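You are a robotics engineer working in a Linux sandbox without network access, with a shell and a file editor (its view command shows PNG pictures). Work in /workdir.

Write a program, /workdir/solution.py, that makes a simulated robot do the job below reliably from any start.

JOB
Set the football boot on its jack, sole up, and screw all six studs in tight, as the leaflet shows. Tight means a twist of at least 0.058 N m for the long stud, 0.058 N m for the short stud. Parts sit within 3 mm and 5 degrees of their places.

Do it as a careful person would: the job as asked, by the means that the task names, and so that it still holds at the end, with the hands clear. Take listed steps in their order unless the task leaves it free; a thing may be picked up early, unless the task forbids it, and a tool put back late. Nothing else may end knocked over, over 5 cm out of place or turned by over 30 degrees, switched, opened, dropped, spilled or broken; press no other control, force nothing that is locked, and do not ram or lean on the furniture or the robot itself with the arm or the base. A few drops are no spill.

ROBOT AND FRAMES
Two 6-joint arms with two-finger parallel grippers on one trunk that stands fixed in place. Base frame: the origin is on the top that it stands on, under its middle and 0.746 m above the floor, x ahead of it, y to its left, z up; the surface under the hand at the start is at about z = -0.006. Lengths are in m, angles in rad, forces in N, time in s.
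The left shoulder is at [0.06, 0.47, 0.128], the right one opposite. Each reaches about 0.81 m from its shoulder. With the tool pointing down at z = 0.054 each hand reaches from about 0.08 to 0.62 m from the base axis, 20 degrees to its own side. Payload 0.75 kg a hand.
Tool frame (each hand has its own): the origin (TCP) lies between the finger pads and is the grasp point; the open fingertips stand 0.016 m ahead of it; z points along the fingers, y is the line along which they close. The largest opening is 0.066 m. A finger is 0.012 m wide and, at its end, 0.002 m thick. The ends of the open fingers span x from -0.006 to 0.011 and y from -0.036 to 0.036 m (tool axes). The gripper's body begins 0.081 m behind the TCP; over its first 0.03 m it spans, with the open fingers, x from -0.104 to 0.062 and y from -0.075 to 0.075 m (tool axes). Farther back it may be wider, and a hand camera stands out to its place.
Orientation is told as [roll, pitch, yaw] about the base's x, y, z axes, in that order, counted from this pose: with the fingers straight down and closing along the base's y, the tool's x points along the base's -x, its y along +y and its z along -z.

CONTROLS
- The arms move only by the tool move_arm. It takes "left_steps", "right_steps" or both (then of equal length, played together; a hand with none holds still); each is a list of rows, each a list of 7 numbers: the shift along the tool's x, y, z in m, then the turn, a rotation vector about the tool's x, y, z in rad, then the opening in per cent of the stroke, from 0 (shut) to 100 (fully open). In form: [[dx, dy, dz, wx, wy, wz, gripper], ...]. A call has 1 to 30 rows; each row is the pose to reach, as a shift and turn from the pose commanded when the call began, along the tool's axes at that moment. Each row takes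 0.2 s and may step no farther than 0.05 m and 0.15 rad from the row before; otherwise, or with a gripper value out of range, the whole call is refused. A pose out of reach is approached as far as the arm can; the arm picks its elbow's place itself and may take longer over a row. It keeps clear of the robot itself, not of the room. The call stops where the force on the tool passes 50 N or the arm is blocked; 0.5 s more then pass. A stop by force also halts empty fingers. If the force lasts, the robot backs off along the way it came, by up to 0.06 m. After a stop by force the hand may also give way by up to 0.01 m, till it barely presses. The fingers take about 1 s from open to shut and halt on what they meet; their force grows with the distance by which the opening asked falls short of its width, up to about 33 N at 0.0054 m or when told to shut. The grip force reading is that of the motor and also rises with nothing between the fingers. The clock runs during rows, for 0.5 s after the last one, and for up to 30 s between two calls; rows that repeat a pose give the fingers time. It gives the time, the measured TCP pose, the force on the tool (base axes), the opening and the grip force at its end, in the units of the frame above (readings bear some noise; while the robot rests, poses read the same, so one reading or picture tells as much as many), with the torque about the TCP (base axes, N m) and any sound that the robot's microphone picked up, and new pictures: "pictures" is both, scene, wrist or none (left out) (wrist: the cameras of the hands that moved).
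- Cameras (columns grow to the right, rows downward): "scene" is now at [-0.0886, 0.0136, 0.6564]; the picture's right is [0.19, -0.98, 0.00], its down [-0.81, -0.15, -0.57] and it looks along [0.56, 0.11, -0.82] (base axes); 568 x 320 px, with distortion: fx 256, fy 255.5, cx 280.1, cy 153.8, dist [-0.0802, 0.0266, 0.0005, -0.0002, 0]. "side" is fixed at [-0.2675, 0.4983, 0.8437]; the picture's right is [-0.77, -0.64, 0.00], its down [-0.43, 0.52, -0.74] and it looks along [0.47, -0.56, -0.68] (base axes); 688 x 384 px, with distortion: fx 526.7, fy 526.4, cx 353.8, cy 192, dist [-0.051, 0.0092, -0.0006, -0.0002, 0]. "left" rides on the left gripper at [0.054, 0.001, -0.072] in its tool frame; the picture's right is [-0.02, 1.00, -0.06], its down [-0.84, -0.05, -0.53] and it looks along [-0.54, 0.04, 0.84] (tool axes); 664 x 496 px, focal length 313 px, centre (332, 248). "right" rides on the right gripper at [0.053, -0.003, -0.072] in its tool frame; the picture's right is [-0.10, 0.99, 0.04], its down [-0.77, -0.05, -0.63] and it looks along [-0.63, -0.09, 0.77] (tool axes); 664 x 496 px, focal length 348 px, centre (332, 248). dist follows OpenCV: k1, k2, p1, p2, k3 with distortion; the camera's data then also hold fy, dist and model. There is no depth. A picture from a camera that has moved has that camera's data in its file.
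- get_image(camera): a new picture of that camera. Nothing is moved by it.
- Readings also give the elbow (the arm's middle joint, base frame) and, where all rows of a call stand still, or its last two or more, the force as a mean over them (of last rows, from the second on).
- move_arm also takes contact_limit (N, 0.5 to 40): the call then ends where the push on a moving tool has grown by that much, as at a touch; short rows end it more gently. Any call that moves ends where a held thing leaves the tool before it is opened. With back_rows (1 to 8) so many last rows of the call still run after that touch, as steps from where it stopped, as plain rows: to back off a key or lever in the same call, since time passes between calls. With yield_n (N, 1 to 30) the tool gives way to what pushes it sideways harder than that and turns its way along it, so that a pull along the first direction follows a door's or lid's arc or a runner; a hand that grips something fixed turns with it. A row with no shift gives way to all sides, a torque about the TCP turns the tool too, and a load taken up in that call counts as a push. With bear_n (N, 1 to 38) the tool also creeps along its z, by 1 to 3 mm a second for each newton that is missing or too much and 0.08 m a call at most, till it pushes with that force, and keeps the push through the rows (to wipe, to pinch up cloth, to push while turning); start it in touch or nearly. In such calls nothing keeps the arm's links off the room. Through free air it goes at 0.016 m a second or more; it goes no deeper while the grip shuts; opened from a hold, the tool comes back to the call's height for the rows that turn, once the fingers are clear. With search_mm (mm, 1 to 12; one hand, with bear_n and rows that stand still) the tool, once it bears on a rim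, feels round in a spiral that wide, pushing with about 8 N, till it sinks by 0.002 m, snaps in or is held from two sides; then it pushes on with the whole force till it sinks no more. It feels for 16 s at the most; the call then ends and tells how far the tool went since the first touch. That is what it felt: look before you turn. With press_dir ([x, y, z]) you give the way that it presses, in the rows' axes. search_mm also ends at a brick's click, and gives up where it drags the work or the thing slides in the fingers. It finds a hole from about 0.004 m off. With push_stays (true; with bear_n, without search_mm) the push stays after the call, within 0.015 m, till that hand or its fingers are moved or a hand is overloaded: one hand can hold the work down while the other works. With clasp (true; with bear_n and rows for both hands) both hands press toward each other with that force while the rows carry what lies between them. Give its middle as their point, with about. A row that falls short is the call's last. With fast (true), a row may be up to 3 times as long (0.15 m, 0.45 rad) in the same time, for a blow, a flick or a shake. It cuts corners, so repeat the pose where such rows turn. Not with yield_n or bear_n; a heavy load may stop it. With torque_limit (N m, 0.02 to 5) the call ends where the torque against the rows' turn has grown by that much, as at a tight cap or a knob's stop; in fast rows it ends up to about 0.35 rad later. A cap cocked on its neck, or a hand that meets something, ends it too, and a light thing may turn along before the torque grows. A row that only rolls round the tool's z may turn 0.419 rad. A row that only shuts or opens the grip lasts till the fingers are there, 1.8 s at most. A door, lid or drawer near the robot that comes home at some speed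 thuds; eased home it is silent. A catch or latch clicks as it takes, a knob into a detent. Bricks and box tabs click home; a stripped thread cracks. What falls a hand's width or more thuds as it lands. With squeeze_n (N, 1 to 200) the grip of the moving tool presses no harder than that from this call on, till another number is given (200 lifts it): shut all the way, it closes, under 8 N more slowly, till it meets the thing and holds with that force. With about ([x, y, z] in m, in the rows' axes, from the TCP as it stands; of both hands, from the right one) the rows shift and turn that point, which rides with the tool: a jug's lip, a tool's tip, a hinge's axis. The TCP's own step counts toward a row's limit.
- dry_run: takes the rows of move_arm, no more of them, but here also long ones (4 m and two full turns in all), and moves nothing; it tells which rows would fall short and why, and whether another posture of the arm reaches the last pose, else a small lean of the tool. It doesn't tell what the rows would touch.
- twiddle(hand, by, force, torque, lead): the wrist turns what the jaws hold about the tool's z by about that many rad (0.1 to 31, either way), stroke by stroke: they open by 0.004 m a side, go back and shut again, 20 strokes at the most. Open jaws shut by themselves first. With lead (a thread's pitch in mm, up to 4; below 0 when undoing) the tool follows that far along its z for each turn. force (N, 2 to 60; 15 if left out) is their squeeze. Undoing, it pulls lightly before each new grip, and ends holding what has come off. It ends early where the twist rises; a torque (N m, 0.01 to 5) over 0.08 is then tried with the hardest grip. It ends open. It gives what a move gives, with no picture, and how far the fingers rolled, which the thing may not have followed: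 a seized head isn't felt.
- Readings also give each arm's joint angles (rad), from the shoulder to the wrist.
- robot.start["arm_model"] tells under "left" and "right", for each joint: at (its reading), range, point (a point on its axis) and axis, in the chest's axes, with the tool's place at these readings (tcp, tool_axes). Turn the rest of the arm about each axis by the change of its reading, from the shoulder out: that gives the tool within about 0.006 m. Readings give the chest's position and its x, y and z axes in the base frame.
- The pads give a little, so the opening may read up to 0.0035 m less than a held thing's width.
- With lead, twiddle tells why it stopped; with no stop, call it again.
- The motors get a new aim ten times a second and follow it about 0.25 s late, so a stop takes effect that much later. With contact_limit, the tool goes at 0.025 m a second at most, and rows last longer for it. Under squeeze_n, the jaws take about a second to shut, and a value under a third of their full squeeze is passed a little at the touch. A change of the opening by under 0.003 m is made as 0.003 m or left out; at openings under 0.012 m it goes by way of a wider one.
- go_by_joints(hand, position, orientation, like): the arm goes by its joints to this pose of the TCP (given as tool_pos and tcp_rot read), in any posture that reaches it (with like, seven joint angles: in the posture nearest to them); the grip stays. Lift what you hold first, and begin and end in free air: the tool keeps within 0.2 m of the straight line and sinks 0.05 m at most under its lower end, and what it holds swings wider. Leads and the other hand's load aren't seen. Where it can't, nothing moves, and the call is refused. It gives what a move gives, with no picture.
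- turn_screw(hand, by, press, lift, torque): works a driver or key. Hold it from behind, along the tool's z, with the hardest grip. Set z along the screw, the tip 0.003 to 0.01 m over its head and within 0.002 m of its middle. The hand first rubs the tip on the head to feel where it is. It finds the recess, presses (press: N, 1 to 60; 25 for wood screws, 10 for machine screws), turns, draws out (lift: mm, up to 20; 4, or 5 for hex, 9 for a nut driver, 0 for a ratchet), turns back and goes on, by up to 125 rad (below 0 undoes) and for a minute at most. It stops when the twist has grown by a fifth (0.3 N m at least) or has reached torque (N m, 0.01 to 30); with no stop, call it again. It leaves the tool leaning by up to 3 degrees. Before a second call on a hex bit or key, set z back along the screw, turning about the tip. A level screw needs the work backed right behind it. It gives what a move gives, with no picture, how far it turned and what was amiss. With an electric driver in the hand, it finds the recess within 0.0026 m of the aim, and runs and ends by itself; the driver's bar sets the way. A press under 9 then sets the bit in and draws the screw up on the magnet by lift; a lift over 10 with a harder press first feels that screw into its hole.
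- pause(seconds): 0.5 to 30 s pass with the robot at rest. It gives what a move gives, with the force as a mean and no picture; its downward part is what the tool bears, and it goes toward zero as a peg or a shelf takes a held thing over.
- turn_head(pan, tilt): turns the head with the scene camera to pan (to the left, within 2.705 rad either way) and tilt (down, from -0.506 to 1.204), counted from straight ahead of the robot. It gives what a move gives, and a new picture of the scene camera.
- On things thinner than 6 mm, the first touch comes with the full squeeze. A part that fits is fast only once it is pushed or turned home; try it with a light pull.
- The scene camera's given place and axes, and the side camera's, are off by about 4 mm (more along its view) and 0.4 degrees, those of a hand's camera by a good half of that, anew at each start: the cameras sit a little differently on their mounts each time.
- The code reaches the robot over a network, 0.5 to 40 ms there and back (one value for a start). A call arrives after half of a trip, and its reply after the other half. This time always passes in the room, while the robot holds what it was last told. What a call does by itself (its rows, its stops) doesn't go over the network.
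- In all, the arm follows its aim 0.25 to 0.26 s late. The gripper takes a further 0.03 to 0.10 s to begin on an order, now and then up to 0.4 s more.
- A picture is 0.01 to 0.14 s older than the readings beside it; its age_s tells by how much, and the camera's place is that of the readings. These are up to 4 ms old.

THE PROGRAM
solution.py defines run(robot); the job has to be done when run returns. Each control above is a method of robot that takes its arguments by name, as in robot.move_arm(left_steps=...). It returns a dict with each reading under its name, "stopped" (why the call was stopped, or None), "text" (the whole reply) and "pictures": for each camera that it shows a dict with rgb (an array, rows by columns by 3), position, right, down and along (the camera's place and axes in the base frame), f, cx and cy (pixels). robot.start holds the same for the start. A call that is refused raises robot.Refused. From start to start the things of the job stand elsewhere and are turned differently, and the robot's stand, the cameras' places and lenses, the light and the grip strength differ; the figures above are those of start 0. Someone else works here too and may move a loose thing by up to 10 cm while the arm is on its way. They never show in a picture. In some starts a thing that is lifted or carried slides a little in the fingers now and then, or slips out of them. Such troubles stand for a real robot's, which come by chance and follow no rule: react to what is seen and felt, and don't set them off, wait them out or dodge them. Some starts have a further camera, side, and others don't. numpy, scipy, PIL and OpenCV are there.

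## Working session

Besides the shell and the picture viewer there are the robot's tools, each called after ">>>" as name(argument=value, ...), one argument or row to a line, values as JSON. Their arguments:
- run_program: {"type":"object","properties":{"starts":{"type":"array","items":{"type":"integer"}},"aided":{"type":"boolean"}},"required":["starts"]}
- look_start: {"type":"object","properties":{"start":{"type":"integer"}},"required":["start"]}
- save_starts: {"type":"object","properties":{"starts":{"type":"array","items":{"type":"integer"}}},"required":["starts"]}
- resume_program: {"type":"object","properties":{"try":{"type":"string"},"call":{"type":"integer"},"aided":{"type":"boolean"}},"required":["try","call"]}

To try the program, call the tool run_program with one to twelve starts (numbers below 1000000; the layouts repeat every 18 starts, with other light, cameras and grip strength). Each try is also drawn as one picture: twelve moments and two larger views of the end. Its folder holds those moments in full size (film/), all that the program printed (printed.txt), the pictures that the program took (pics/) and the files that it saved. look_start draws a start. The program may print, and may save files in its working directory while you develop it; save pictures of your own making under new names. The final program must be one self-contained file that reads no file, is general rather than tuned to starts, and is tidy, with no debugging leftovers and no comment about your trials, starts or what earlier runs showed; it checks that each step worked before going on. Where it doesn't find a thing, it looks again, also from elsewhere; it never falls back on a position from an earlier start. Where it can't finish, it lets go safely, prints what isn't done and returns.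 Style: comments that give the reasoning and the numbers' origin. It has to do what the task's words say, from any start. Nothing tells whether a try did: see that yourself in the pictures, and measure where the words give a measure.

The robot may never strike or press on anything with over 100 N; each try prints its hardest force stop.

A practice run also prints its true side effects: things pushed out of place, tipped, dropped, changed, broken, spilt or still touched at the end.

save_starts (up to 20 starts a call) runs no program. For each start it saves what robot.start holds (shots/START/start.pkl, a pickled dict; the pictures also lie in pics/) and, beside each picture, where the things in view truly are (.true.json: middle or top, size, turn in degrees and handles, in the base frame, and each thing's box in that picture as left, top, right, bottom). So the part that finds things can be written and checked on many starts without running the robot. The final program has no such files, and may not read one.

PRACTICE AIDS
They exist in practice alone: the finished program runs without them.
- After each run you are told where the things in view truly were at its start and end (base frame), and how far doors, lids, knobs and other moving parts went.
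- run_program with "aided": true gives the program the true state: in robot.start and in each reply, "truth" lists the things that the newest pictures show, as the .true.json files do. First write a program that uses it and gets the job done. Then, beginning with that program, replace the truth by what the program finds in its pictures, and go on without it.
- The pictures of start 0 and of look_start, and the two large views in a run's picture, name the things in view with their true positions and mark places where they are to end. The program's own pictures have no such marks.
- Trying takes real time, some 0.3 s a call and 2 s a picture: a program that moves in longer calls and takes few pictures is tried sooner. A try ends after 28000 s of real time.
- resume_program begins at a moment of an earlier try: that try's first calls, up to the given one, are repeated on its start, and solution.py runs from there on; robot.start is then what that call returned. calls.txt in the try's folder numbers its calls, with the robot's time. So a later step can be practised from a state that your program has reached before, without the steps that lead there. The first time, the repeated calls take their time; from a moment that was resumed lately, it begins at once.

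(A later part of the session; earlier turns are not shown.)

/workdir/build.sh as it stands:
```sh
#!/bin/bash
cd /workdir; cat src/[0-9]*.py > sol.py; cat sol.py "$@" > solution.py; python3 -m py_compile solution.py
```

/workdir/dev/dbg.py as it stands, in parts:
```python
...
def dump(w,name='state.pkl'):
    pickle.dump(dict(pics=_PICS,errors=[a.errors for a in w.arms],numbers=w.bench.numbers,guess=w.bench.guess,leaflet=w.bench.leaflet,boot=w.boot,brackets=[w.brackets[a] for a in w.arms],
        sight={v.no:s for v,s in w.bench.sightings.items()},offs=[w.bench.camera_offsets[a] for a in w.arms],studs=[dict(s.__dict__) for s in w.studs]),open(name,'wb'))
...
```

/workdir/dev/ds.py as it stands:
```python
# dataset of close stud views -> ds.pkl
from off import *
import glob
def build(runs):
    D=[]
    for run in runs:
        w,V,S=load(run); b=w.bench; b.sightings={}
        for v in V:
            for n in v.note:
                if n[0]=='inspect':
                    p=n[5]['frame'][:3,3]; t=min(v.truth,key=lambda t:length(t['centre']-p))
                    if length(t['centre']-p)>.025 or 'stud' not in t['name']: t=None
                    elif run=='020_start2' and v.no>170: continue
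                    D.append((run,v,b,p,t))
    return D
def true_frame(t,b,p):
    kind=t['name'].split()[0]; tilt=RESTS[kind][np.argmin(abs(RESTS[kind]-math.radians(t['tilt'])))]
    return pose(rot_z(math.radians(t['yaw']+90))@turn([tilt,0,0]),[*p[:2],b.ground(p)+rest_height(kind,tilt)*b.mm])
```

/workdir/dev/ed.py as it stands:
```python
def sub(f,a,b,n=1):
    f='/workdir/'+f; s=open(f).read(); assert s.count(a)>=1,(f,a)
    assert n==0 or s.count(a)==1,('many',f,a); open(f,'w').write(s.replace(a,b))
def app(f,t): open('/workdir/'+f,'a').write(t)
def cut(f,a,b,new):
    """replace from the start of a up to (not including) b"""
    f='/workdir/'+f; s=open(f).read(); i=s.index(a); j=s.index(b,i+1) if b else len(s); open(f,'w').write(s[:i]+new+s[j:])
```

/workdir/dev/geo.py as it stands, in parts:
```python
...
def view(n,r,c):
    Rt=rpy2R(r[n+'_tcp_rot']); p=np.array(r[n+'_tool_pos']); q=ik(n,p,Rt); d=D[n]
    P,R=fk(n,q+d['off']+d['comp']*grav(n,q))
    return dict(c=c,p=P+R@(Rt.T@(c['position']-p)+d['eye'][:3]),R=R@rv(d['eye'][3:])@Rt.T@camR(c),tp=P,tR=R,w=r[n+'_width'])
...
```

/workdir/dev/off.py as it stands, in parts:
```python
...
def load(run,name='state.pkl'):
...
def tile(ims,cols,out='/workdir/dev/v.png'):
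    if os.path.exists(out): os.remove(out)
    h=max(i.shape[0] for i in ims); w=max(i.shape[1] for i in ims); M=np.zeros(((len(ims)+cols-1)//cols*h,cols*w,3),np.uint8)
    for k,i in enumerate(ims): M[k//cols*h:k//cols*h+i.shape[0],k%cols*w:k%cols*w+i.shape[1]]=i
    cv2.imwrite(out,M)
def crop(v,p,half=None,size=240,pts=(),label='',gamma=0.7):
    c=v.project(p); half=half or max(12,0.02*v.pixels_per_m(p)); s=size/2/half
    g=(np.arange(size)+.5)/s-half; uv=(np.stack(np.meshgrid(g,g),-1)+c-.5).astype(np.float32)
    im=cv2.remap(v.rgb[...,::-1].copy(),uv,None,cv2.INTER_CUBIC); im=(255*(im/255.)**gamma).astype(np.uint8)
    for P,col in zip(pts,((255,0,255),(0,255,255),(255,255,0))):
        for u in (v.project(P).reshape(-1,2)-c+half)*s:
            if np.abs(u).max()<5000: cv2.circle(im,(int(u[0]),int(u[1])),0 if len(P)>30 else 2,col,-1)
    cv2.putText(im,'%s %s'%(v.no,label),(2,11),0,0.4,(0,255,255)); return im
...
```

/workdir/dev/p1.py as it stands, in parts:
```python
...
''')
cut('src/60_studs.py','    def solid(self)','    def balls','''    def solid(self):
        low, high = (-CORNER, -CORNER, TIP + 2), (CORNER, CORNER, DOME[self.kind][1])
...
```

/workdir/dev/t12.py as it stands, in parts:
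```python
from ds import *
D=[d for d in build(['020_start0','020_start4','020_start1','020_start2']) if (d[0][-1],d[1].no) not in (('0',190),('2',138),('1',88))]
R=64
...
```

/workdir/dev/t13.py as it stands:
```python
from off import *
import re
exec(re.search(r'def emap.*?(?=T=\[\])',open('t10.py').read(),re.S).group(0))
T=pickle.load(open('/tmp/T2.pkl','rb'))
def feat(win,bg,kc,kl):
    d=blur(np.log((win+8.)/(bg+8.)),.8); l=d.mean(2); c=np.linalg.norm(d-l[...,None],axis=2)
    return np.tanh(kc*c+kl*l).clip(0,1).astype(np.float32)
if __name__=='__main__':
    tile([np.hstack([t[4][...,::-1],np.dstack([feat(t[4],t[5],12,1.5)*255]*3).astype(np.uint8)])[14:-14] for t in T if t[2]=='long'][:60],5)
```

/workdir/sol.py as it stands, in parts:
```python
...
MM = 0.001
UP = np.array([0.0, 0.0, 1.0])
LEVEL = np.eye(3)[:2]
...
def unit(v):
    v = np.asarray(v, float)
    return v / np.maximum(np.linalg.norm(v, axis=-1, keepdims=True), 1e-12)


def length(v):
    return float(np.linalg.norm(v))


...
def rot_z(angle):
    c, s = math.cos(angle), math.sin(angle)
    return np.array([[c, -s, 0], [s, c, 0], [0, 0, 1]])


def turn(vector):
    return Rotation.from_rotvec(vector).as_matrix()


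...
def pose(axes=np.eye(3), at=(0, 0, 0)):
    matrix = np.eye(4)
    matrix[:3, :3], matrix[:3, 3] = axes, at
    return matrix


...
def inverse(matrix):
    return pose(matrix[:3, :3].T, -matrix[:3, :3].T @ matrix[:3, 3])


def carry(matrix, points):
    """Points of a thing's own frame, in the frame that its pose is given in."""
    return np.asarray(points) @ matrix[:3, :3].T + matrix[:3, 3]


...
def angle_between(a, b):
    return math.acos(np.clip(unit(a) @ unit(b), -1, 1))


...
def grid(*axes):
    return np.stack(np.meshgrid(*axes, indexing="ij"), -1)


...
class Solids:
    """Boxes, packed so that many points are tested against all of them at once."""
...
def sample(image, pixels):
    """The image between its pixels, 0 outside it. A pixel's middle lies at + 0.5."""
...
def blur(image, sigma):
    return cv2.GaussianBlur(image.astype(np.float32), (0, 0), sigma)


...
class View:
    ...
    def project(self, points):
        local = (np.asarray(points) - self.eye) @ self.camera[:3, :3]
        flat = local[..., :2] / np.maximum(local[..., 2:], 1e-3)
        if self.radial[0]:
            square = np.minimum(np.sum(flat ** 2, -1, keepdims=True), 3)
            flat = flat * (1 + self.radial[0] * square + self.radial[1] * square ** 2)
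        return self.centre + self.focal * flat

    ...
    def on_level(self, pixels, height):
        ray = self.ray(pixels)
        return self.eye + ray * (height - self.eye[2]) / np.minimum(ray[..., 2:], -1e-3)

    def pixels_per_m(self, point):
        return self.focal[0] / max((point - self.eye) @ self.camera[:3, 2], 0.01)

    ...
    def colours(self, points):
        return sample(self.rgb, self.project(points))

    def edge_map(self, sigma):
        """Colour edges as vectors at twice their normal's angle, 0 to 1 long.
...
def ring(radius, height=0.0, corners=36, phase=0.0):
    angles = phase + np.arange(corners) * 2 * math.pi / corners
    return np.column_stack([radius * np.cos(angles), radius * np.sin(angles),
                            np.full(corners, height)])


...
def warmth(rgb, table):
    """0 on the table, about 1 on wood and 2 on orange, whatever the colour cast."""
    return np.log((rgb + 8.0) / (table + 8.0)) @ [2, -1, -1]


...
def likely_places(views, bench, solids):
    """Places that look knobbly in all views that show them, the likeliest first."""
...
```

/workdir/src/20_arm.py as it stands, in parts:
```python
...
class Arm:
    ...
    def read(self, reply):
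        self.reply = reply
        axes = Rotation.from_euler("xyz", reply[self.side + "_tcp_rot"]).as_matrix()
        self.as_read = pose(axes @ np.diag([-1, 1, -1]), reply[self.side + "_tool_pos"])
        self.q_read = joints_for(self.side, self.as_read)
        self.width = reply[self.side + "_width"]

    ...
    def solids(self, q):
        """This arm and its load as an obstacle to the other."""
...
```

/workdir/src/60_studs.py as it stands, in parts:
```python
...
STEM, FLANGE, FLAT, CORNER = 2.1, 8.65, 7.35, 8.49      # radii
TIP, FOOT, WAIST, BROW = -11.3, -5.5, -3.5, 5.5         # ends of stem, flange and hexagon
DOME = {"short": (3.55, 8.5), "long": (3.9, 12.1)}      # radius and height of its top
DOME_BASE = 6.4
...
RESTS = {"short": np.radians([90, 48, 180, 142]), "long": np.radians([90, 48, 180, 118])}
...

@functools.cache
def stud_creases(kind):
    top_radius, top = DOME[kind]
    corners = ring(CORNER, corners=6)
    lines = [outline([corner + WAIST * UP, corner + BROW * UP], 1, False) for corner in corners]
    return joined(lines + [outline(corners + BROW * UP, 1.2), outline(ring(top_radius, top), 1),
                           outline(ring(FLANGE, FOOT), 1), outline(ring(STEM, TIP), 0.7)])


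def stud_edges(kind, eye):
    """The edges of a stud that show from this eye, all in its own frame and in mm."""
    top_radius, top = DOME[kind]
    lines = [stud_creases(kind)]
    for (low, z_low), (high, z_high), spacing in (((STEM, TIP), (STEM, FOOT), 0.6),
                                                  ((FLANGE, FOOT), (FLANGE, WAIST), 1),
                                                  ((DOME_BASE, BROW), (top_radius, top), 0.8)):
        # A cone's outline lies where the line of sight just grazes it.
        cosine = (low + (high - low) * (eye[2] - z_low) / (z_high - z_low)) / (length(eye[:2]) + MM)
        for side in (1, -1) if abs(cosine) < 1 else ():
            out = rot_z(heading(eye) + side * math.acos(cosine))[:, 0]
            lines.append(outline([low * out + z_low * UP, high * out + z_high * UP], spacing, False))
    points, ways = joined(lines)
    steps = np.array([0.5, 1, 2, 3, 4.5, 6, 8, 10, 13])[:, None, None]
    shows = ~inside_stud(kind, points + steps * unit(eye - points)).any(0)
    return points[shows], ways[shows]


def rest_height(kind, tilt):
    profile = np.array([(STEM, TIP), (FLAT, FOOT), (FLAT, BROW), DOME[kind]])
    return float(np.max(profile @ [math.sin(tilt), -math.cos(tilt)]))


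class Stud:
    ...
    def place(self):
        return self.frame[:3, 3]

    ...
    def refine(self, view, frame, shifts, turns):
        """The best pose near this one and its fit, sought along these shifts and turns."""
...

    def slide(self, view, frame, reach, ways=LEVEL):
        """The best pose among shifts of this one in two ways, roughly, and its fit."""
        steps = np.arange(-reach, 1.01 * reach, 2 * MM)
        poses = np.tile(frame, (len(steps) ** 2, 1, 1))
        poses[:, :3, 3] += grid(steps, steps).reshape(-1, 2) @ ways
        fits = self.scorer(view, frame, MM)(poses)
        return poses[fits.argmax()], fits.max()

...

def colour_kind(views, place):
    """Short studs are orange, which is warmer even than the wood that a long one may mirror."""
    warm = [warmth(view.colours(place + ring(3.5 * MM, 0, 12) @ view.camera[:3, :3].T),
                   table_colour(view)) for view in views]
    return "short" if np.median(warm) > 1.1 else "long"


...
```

```bash
cd /workdir; grep -h "ranks\|  !\|Trouble" runs/025_*/log.txt | cut -c1-220
```

```text
  34   68 ranks [('l', 5), ('l', 1), ('s', 4), ('s', 3), ('s', 2), ('s', 0)] [ 0.27 -0.1  -0.   -1.82  0.96  0.19  0.   -0.  ]
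  36   76 ranks [('l', 1), ('l', 4), ('s', 0), ('s', 5), ('s', 3), ('s', 2)] [ 0.23  0.08 -0.   -1.4   1.02  0.19  0.   -0.  ]
  35   73 ranks [('l', 6), ('l', 4), ('s', 2), ('s', 0), ('s', 3), ('s', 1)] [ 0.28  0.04 -0.01 -1.66  0.94  0.19  0.   -0.  ]
  37   80 ranks [('l', 6), ('l', 5), ('s', 2), ('s', 3), ('s', 0), ('s', 1)] [ 0.32  0.06 -0.01 -1.43  0.94  0.19  0.    0.  ]
  32   60 ranks [('l', 0), ('l', 5), ('s', 1), ('s', 2), ('s', 3), ('s', 4)] [ 0.3  -0.03 -0.   -1.69  0.96  0.19  0.    0.  ]
  36   74 ranks [('l', 5), ('l', 4), ('s', 0), ('s', 3), ('s', 1), ('s', 2)] [ 0.28 -0.02 -0.   -1.31  0.98  0.19  0.   -0.  ]
  33   69 ranks [('l', 1), ('l', 0), ('s', 5), ('s', 3), ('s', 2), ('s', 4)] [ 0.29  0.04 -0.01 -1.55  0.99  0.19  0.    0.  ]
  34   71 ranks [('l', 1), ('l', 0), ('s', 5), ('s', 2), ('s', 4), ('s', 3)] [ 0.26 -0.02 -0.01 -1.71  0.96  0.19  0.   -0.  ]
  33   70 ranks [('l', 5), ('l', 6), ('s', 2), ('s', 1), ('s', 3), ('s', 0)] [ 0.27 -0.01 -0.   -1.4   0.97  0.19  0.   -0.  ]
  33   70 ranks [('l', 0), ('l', 5), ('s', 3), ('s', 1), ('s', 4), ('s', 2)] [ 0.26 -0.03 -0.   -1.81  0.97  0.19  0.   -0.  ]
  34   67 ranks [('l', 4), ('l', 5), ('s', 1), ('s', 3), ('s', 2), ('s', 0)] [ 0.24 -0.   -0.01 -1.67  0.99  0.19  0.    0.  ]
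  34   67 ranks [('l', 4), ('l', 0), ('s', 5), ('s', 1), ('s', 3), ('s', 2)] [ 0.25  0.01 -0.01 -1.72  1.    0.19  0.   -0.  ]
```

```bash
cd /workdir/dev; python3 - <<'E'
s=open('t12.py').read()
s=s.replace("D=[d for d in build(['020_start0','020_start4','020_start1','020_start2']) if (d[0][-1],d[1].no) not in (('0',190),('2',138),('1',88))]",
"""def gen():
  for r in sorted(glob.glob('../runs/020_*')+glob.glob('../runs/025_*')):
    for run,v,b,p,t in build([r[8:]]):
        if (run[9:],v.no) in (('0',190),('2',138),('1',88)): continue
        if run[:3]=='025':
            if not t: continue
            near=[s for s in likely_places([v],b,Solids(b.solids())) if length((s-p)[:2])<.02]
            if not near: print('no spot',run,v.no,t['name']); continue
            p=near[0]
        yield run,v,b,p,t
D=gen()""").replace("run[-1]","run[9:]")
open('t12.py','w').write(s)
E
time python3 t12.py; python3 - <<'E'
from t13 import *
L=[t for t in T if t[2]=='long' and int(t[0])>20]
tile([np.hstack([t[4][20:-20,20:-20,::-1],np.dstack([feat(t[4],t[5],12,.7)[20:-20,20:-20]*255]*3).astype(np.uint8)]) for t in L[::2]],7)
E
```

```text
real	1m22.781s
user	1m38.123s
sys	0m2.900s
```

View /workdir/dev/v.png

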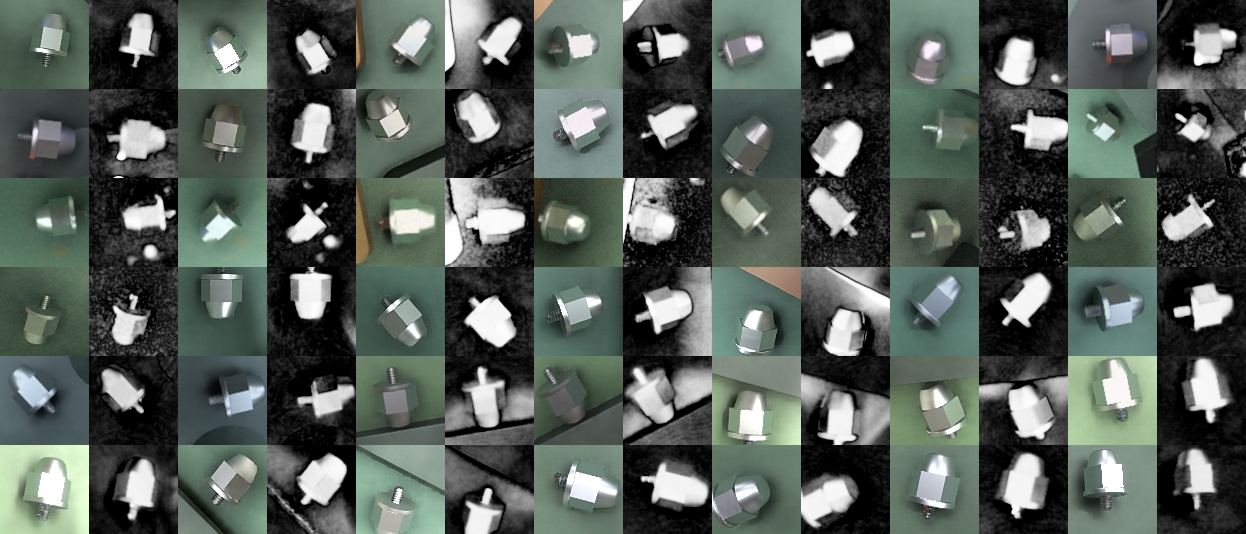

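```bash
cd /workdir/dev; python3 - <<'E'
from ed import *
sub('src/60_studs.py','''def rest_height(kind, tilt):''','''@functools.cache
def stud_faces(kind):
    """Rows of corners, outward normal, and the two ends of the part that the face belongs to."""
    faces = []
    for low, high, count in (((STEM, TIP), (STEM, FOOT), 6), ((FLANGE, FOOT), (FLANGE, WAIST), 18),
                             ((CORNER, WAIST), (CORNER, BROW), 6), ((DOME_BASE, BROW), DOME[kind], 18)):
        a, b = ring(*low, count), ring(*high, count)
        for corners in [a[::-1], b] + [np.array([a[k - 1], a[k], b[k], b[k - 1]]) for k in range(count)]:
            faces.append((corners, unit(np.cross(*np.diff(corners[:3], axis=0))), (low[1], high[1])))
    return faces


P_=dict(kl=.06,sat=1.5,hp=1.5,we=2,side=.3,ehp=2.5,es=.8)
def oddness(view, place):
    """0 to 1: how far each pixel's hue departs from that of the ground round it.

    Shadows keep the ground's hue; orange does not, nor does silver that mirrors the ceiling.
    """
    ground = cv2.medianBlur(view.rgb, 1 + 2 * min(100, int(22 * MM * view.pixels_per_m(place))))
    ratio = blur(np.log((view.rgb + 8.0) / (ground + 8.0)), 0.8)
    odd = np.maximum(3 ** 0.5 * ratio.std(2) + P_['kl'] * ratio.mean(2), 0)
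    near = place + np.vstack([ring(radius * MM, 0, 12) for radius in (2, 4, 6, 8)])
    return np.tanh(P_['sat'] * odd / max(0.05, float(np.percentile(sample(odd, view.project(near)), 85))))


def rest_height(kind, tilt):''')
cut('src/60_studs.py','    def slide(self','def colour_kind','''    def sketch(self, view, frame, half):
        """Small images of how the stud would look: its oddness, and its edges as vectors."""
        eye = carry(inverse(frame), view.eye) / self.mm
        sight, corner = -unit(eye), view.project(frame[:3, 3]) - half
        odd, edges = np.zeros((2 * half + 1,) * 2), np.zeros((2 * half + 1,) * 2 + (2,), np.float32)

        def pixels(points):
            return view.project(carry(frame, points * self.mm)) - corner

        for corners, normal, ends in sorted(stud_faces(self.kind),
                                            key=lambda face: -min(abs(eye[2] - z) for z in face[2])):
            if normal @ sight < 0:
                mirrors_ground = frame[2, :3] @ (sight - 2 * (sight @ normal) * normal) < 0
                dull = self.kind == "long" and mirrors_ground and ends[0] > TIP
                cv2.fillConvexPoly(odd, (8 * pixels(corners)).astype(np.int32), P_['side'] if dull else 1,
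                                   shift=3)
        points, ways = stud_edges(self.kind, eye)
        x, y = unit(pixels(points + 0.2 * ways) - pixels(points)).T
        columns, rows = np.clip(pixels(points).round().astype(int), 0, 2 * half).T
        np.add.at(edges, (rows, columns), np.column_stack([y * y - x * x, -2 * x * y]))
        return blur(odd, 1), edges / math.sqrt(150 * len(points))

    def matcher(self, view, reach):
        """A function that slides a pose across the picture to where it fits best, within
        `reach` of the stud's place, and gives that pose and its fit."""
        scale = view.pixels_per_m(self.place)
        half, reach = int(14 * MM * scale), int(reach * scale)
        steps = np.arange(-half - reach, half + reach + 1)
        window = grid(steps, steps)[..., ::-1] + view.project(self.place)

        def fine(image, sigma=P_['hp'] * MM * scale):
            return image - blur(image, sigma)

        free = sample(view.free, window)
        odd = fine(sample(oddness(view, self.place), window)) * free
        edges = fine(sample(view.edge_map(P_['es']), window), P_['ehp']) * free[..., None]

        def match(frame):
            drawn_odd, drawn_edges = self.sketch(view, frame, half)
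            fits = (cv2.matchTemplate(odd, fine(drawn_odd), cv2.TM_CCOEFF_NORMED)
                    + P_['we'] * cv2.matchTemplate(edges, drawn_edges, cv2.TM_CCORR))
            _, fit, _, (column, row) = cv2.minMaxLoc(fits)
            return pose(frame[:3, :3], view.on_level(window[row + half, column + half], frame[2, 3])), fit

        return match

    def fit_resting(self, views, ground):
        """Try every way of resting near its place, keep the best, and give its fit and its
        lead over the best that is clearly different.

        Views from very different postures disagree by a millimetre or two, so they share
        only the way of resting; the place is that of the first.
        """
        matchers, trials = [self.matcher(view, 0.014) for view in views], []
        for tilt in RESTS[self.kind]:
            at = [*self.place[:2], ground + rest_height(self.kind, tilt) * self.mm]
            for way in np.radians(np.arange(0, 60 if tilt > 3 else 360, 10)):
                frames, fits = zip(*(match(pose(rot_z(way) @ turn([tilt, 0, 0]), at)) for match in matchers))
                # Most studs come to rest on a flat, so that wins a near tie.
                trials.append((np.mean(fits) + 0.05 * (tilt == RESTS[self.kind][0]), frames[0]))
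        fit, frame = max(trials, key=lambda trial: trial[0])
        rival = max(value for value, other in trials if angle_between(other[:3, 2], frame[:3, 2]) > 0.4)
        self.frame = self.refine(views[0], frame, 0.3 * MM * LEVEL, 0.06 * UP[None])[0]
        return fit, fit - rival


''')
E
../build.sh; cat > t16.py <<'E'
from ds import *
import time,multiprocessing as mp
cv2.setNumThreads(1)
def gen():
  for r in sorted(glob.glob('../runs/020_*')+glob.glob('../runs/025_*')):
    for run,v,b,p,t in build([r[8:]]):
        if (run[9:],v.no) in (('0',190),('2',138),('1',88)): continue
        if t and (run[9:],v.no)==('4',16): t=dict(t,yaw=t['yaw']+14)
        if t and (run[9:],v.no)==('1',126): t=dict(t,yaw=-58)
        if run[:3]=='025' and not t: continue
        near=[s for s in likely_places([v],b,Solids(b.solids())) if length((s-p)[:2])<.02]
        if not near: continue
        v.arm=None; b.arms=None; b.camera_offsets=None; v.note=v.truth=None
        yield run,v,b,near[0],t
if not os.path.exists('/tmp/D.pkl'): pickle.dump(list(gen()),open('/tmp/D.pkl','wb'))
D=pickle.load(open('/tmp/D.pkl','rb'))
def one(k):
    run,v,b,p,t=D[k]; s=Stud(t['name'].split()[0] if t else 'long',shift(p),b.mm)
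    fit,lead=s.fit_resting([v],b.ground(p)); v.edge_maps={}
    return fit,lead,math.degrees(angle_between(s.frame[:3,2],true_frame(t,b,p)[:3,2])) if t else -1,s.kind=='long',s.frame
def ev(show=0,step=1,**par):
    old=dict(sol.P_); sol.P_.update(par); ks=list(range(0,len(D),step))
    with mp.Pool(2) as pool: r=pool.map(one,ks)
    sol.P_.update(old); o=np.array([x[:4] for x in r]); none=o[:,2]<0; bad=o[:,2]>12; lo=(o[:,3]>0)&~none&~bad; sh=(o[:,3]==0)&~bad
    print(par,'bad',bad.sum(),'long fit',np.percentile(o[lo,0],[0,5,50]),'lead',np.percentile(o[lo,1],[5,20,50]),'short',np.percentile(o[sh,0],[0,5,50]),np.percentile(o[sh,1],[5,20,50]),'none',np.sort(o[none,0])[-3:],'err',np.percentile(o[lo,2],[50,90]),flush=True)
    if show:
        for k in np.nonzero(bad)[0]: print('  ',D[ks[k]][0],D[ks[k]][1].no,o[k])
    return r
if __name__=='__main__':
    t0=time.time(); print(len(D)); r=ev(1); pickle.dump(r,open('/tmp/r.pkl','wb')); print(time.time()-t0)
E
OMP_NUM_THREADS=1 python3 t16.py
```

```text
282
{} bad 12 long fit [0.5  0.72 0.92] lead [0.14 0.26 0.35] short [0.96 1.09 1.26] [0.2  0.3  0.38] none [0.56 0.58 0.61] err [0.74 2.45]
   025_start23 19 [ 0.99  0.46 25.55  1.  ]
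   025_start23 20 [ 0.88  0.32 24.28  1.  ]
   025_start23 21 [ 1.18  0.57 26.12  1.  ]
   025_start23 22 [ 0.67  0.23 28.17  1.  ]
   025_start24 27 [ 1.26  0.18 96.    0.  ]
   025_start24 28 [ 1.21  0.25 96.    0.  ]
   025_start30 25 [ 1.24  0.36 64.92  0.  ]
   025_start30 26 [ 1.26  0.58 65.95  0.  ]
   025_start32 27 [ 1.19  0.44 88.22  0.  ]
   025_start32 28 [ 1.18  0.27 89.63  0.  ]
   025_start32 29 [ 1.36  0.46 89.74  0.  ]
   025_start32 30 [ 0.88  0.16 91.01  0.  ]
74.28046298027039
```

```bash
cd /workdir/dev; cat > t17.py <<'E'
from t16 import *
r=pickle.load(open('/tmp/r.pkl','rb')); W={0:[],1:[]}; ims=[]
for (run,v,b,p,t),x in zip(D,r):
    if not t: continue
    disc=np.vstack([ring(q*MM,0,12) for q in (2,4,6)])@v.camera[:3,:3].T+x[4][:3,3]
    W[x[3]].append(warmth(v.colours(disc).astype(float),100).mean())
    if x[0]<.75 or x[1]<.14: ims.append(crop(v,x[4][:3,3],None,180,[carry(x[4],stud_edges('long',carry(inverse(x[4]),v.eye)/b.mm)[0]*b.mm)],'%s %.2f %.2f'%(run[9:],*x[:2])))
print(np.sort(W[0])[:5],np.sort(W[1])[-5:]); tile(ims,7)
for par in (dict(we=3),dict(sat=1.),dict(side=.5),dict(kl=.12)): ev(**par)
E
OMP_NUM_THREADS=1 python3 t17.py
```

```text
[0.76 0.81 1.21 1.21 1.43] [0.1  0.27 0.28 0.28 0.28]
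{'we': 3} bad 12 long fit [0.59 0.83 1.06] lead [0.15 0.29 0.39] short [1.08 1.26 1.48] [0.25 0.37 0.47] none [0.64 0.67 0.69] err [0.74 2.48]
{'sat': 1.0} bad 12 long fit [0.56 0.71 0.93] lead [0.13 0.25 0.34] short [0.91 1.06 1.23] [0.19 0.3  0.38] none [0.57 0.59 0.6 ] err [0.74 2.48]
{'side': 0.5} bad 12 long fit [0.48 0.7  0.9 ] lead [0.16 0.23 0.35] short [0.96 1.09 1.26] [0.2  0.3  0.38] none [0.55 0.56 0.56] err [0.74 2.45]
{'kl': 0.12} bad 12 long fit [0.52 0.69 0.9 ] lead [0.11 0.22 0.33] short [0.95 1.1  1.26] [0.2  0.3  0.38] none [0.58 0.59 0.64] err [0.71 2.48]
```

View /workdir/dev/v.png

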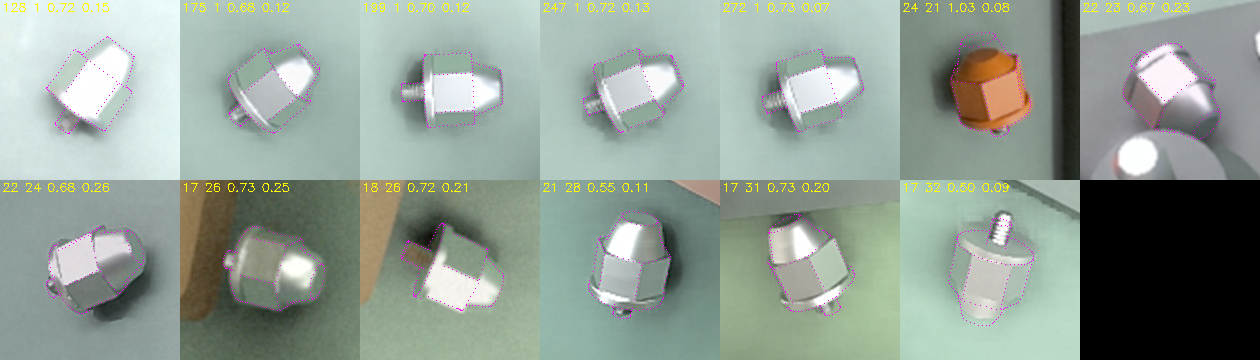

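```bash
cd /workdir && ls && wc -l src/*.py && cat build.sh
```

```text
__pycache__
build.sh
dev
pics
runs
shots
sol.py
solution.py
src
start0
    23 src/00_head.py
   236 src/10_geometry.py
   245 src/20_arm.py
   200 src/30_view.py
   260 src/40_bench.py
   213 src/50_boot.py
   228 src/60_studs.py
   143 src/70_workshop.py
   195 src/80_mount.py
   217 src/84_fetch.py
   226 src/86_screw.py
    47 src/90_run.py
  2233 total
#!/bin/bash
cd /workdir; cat src/[0-9]*.py > sol.py; cat sol.py "$@" > solution.py; python3 -m py_compile solution.py
```

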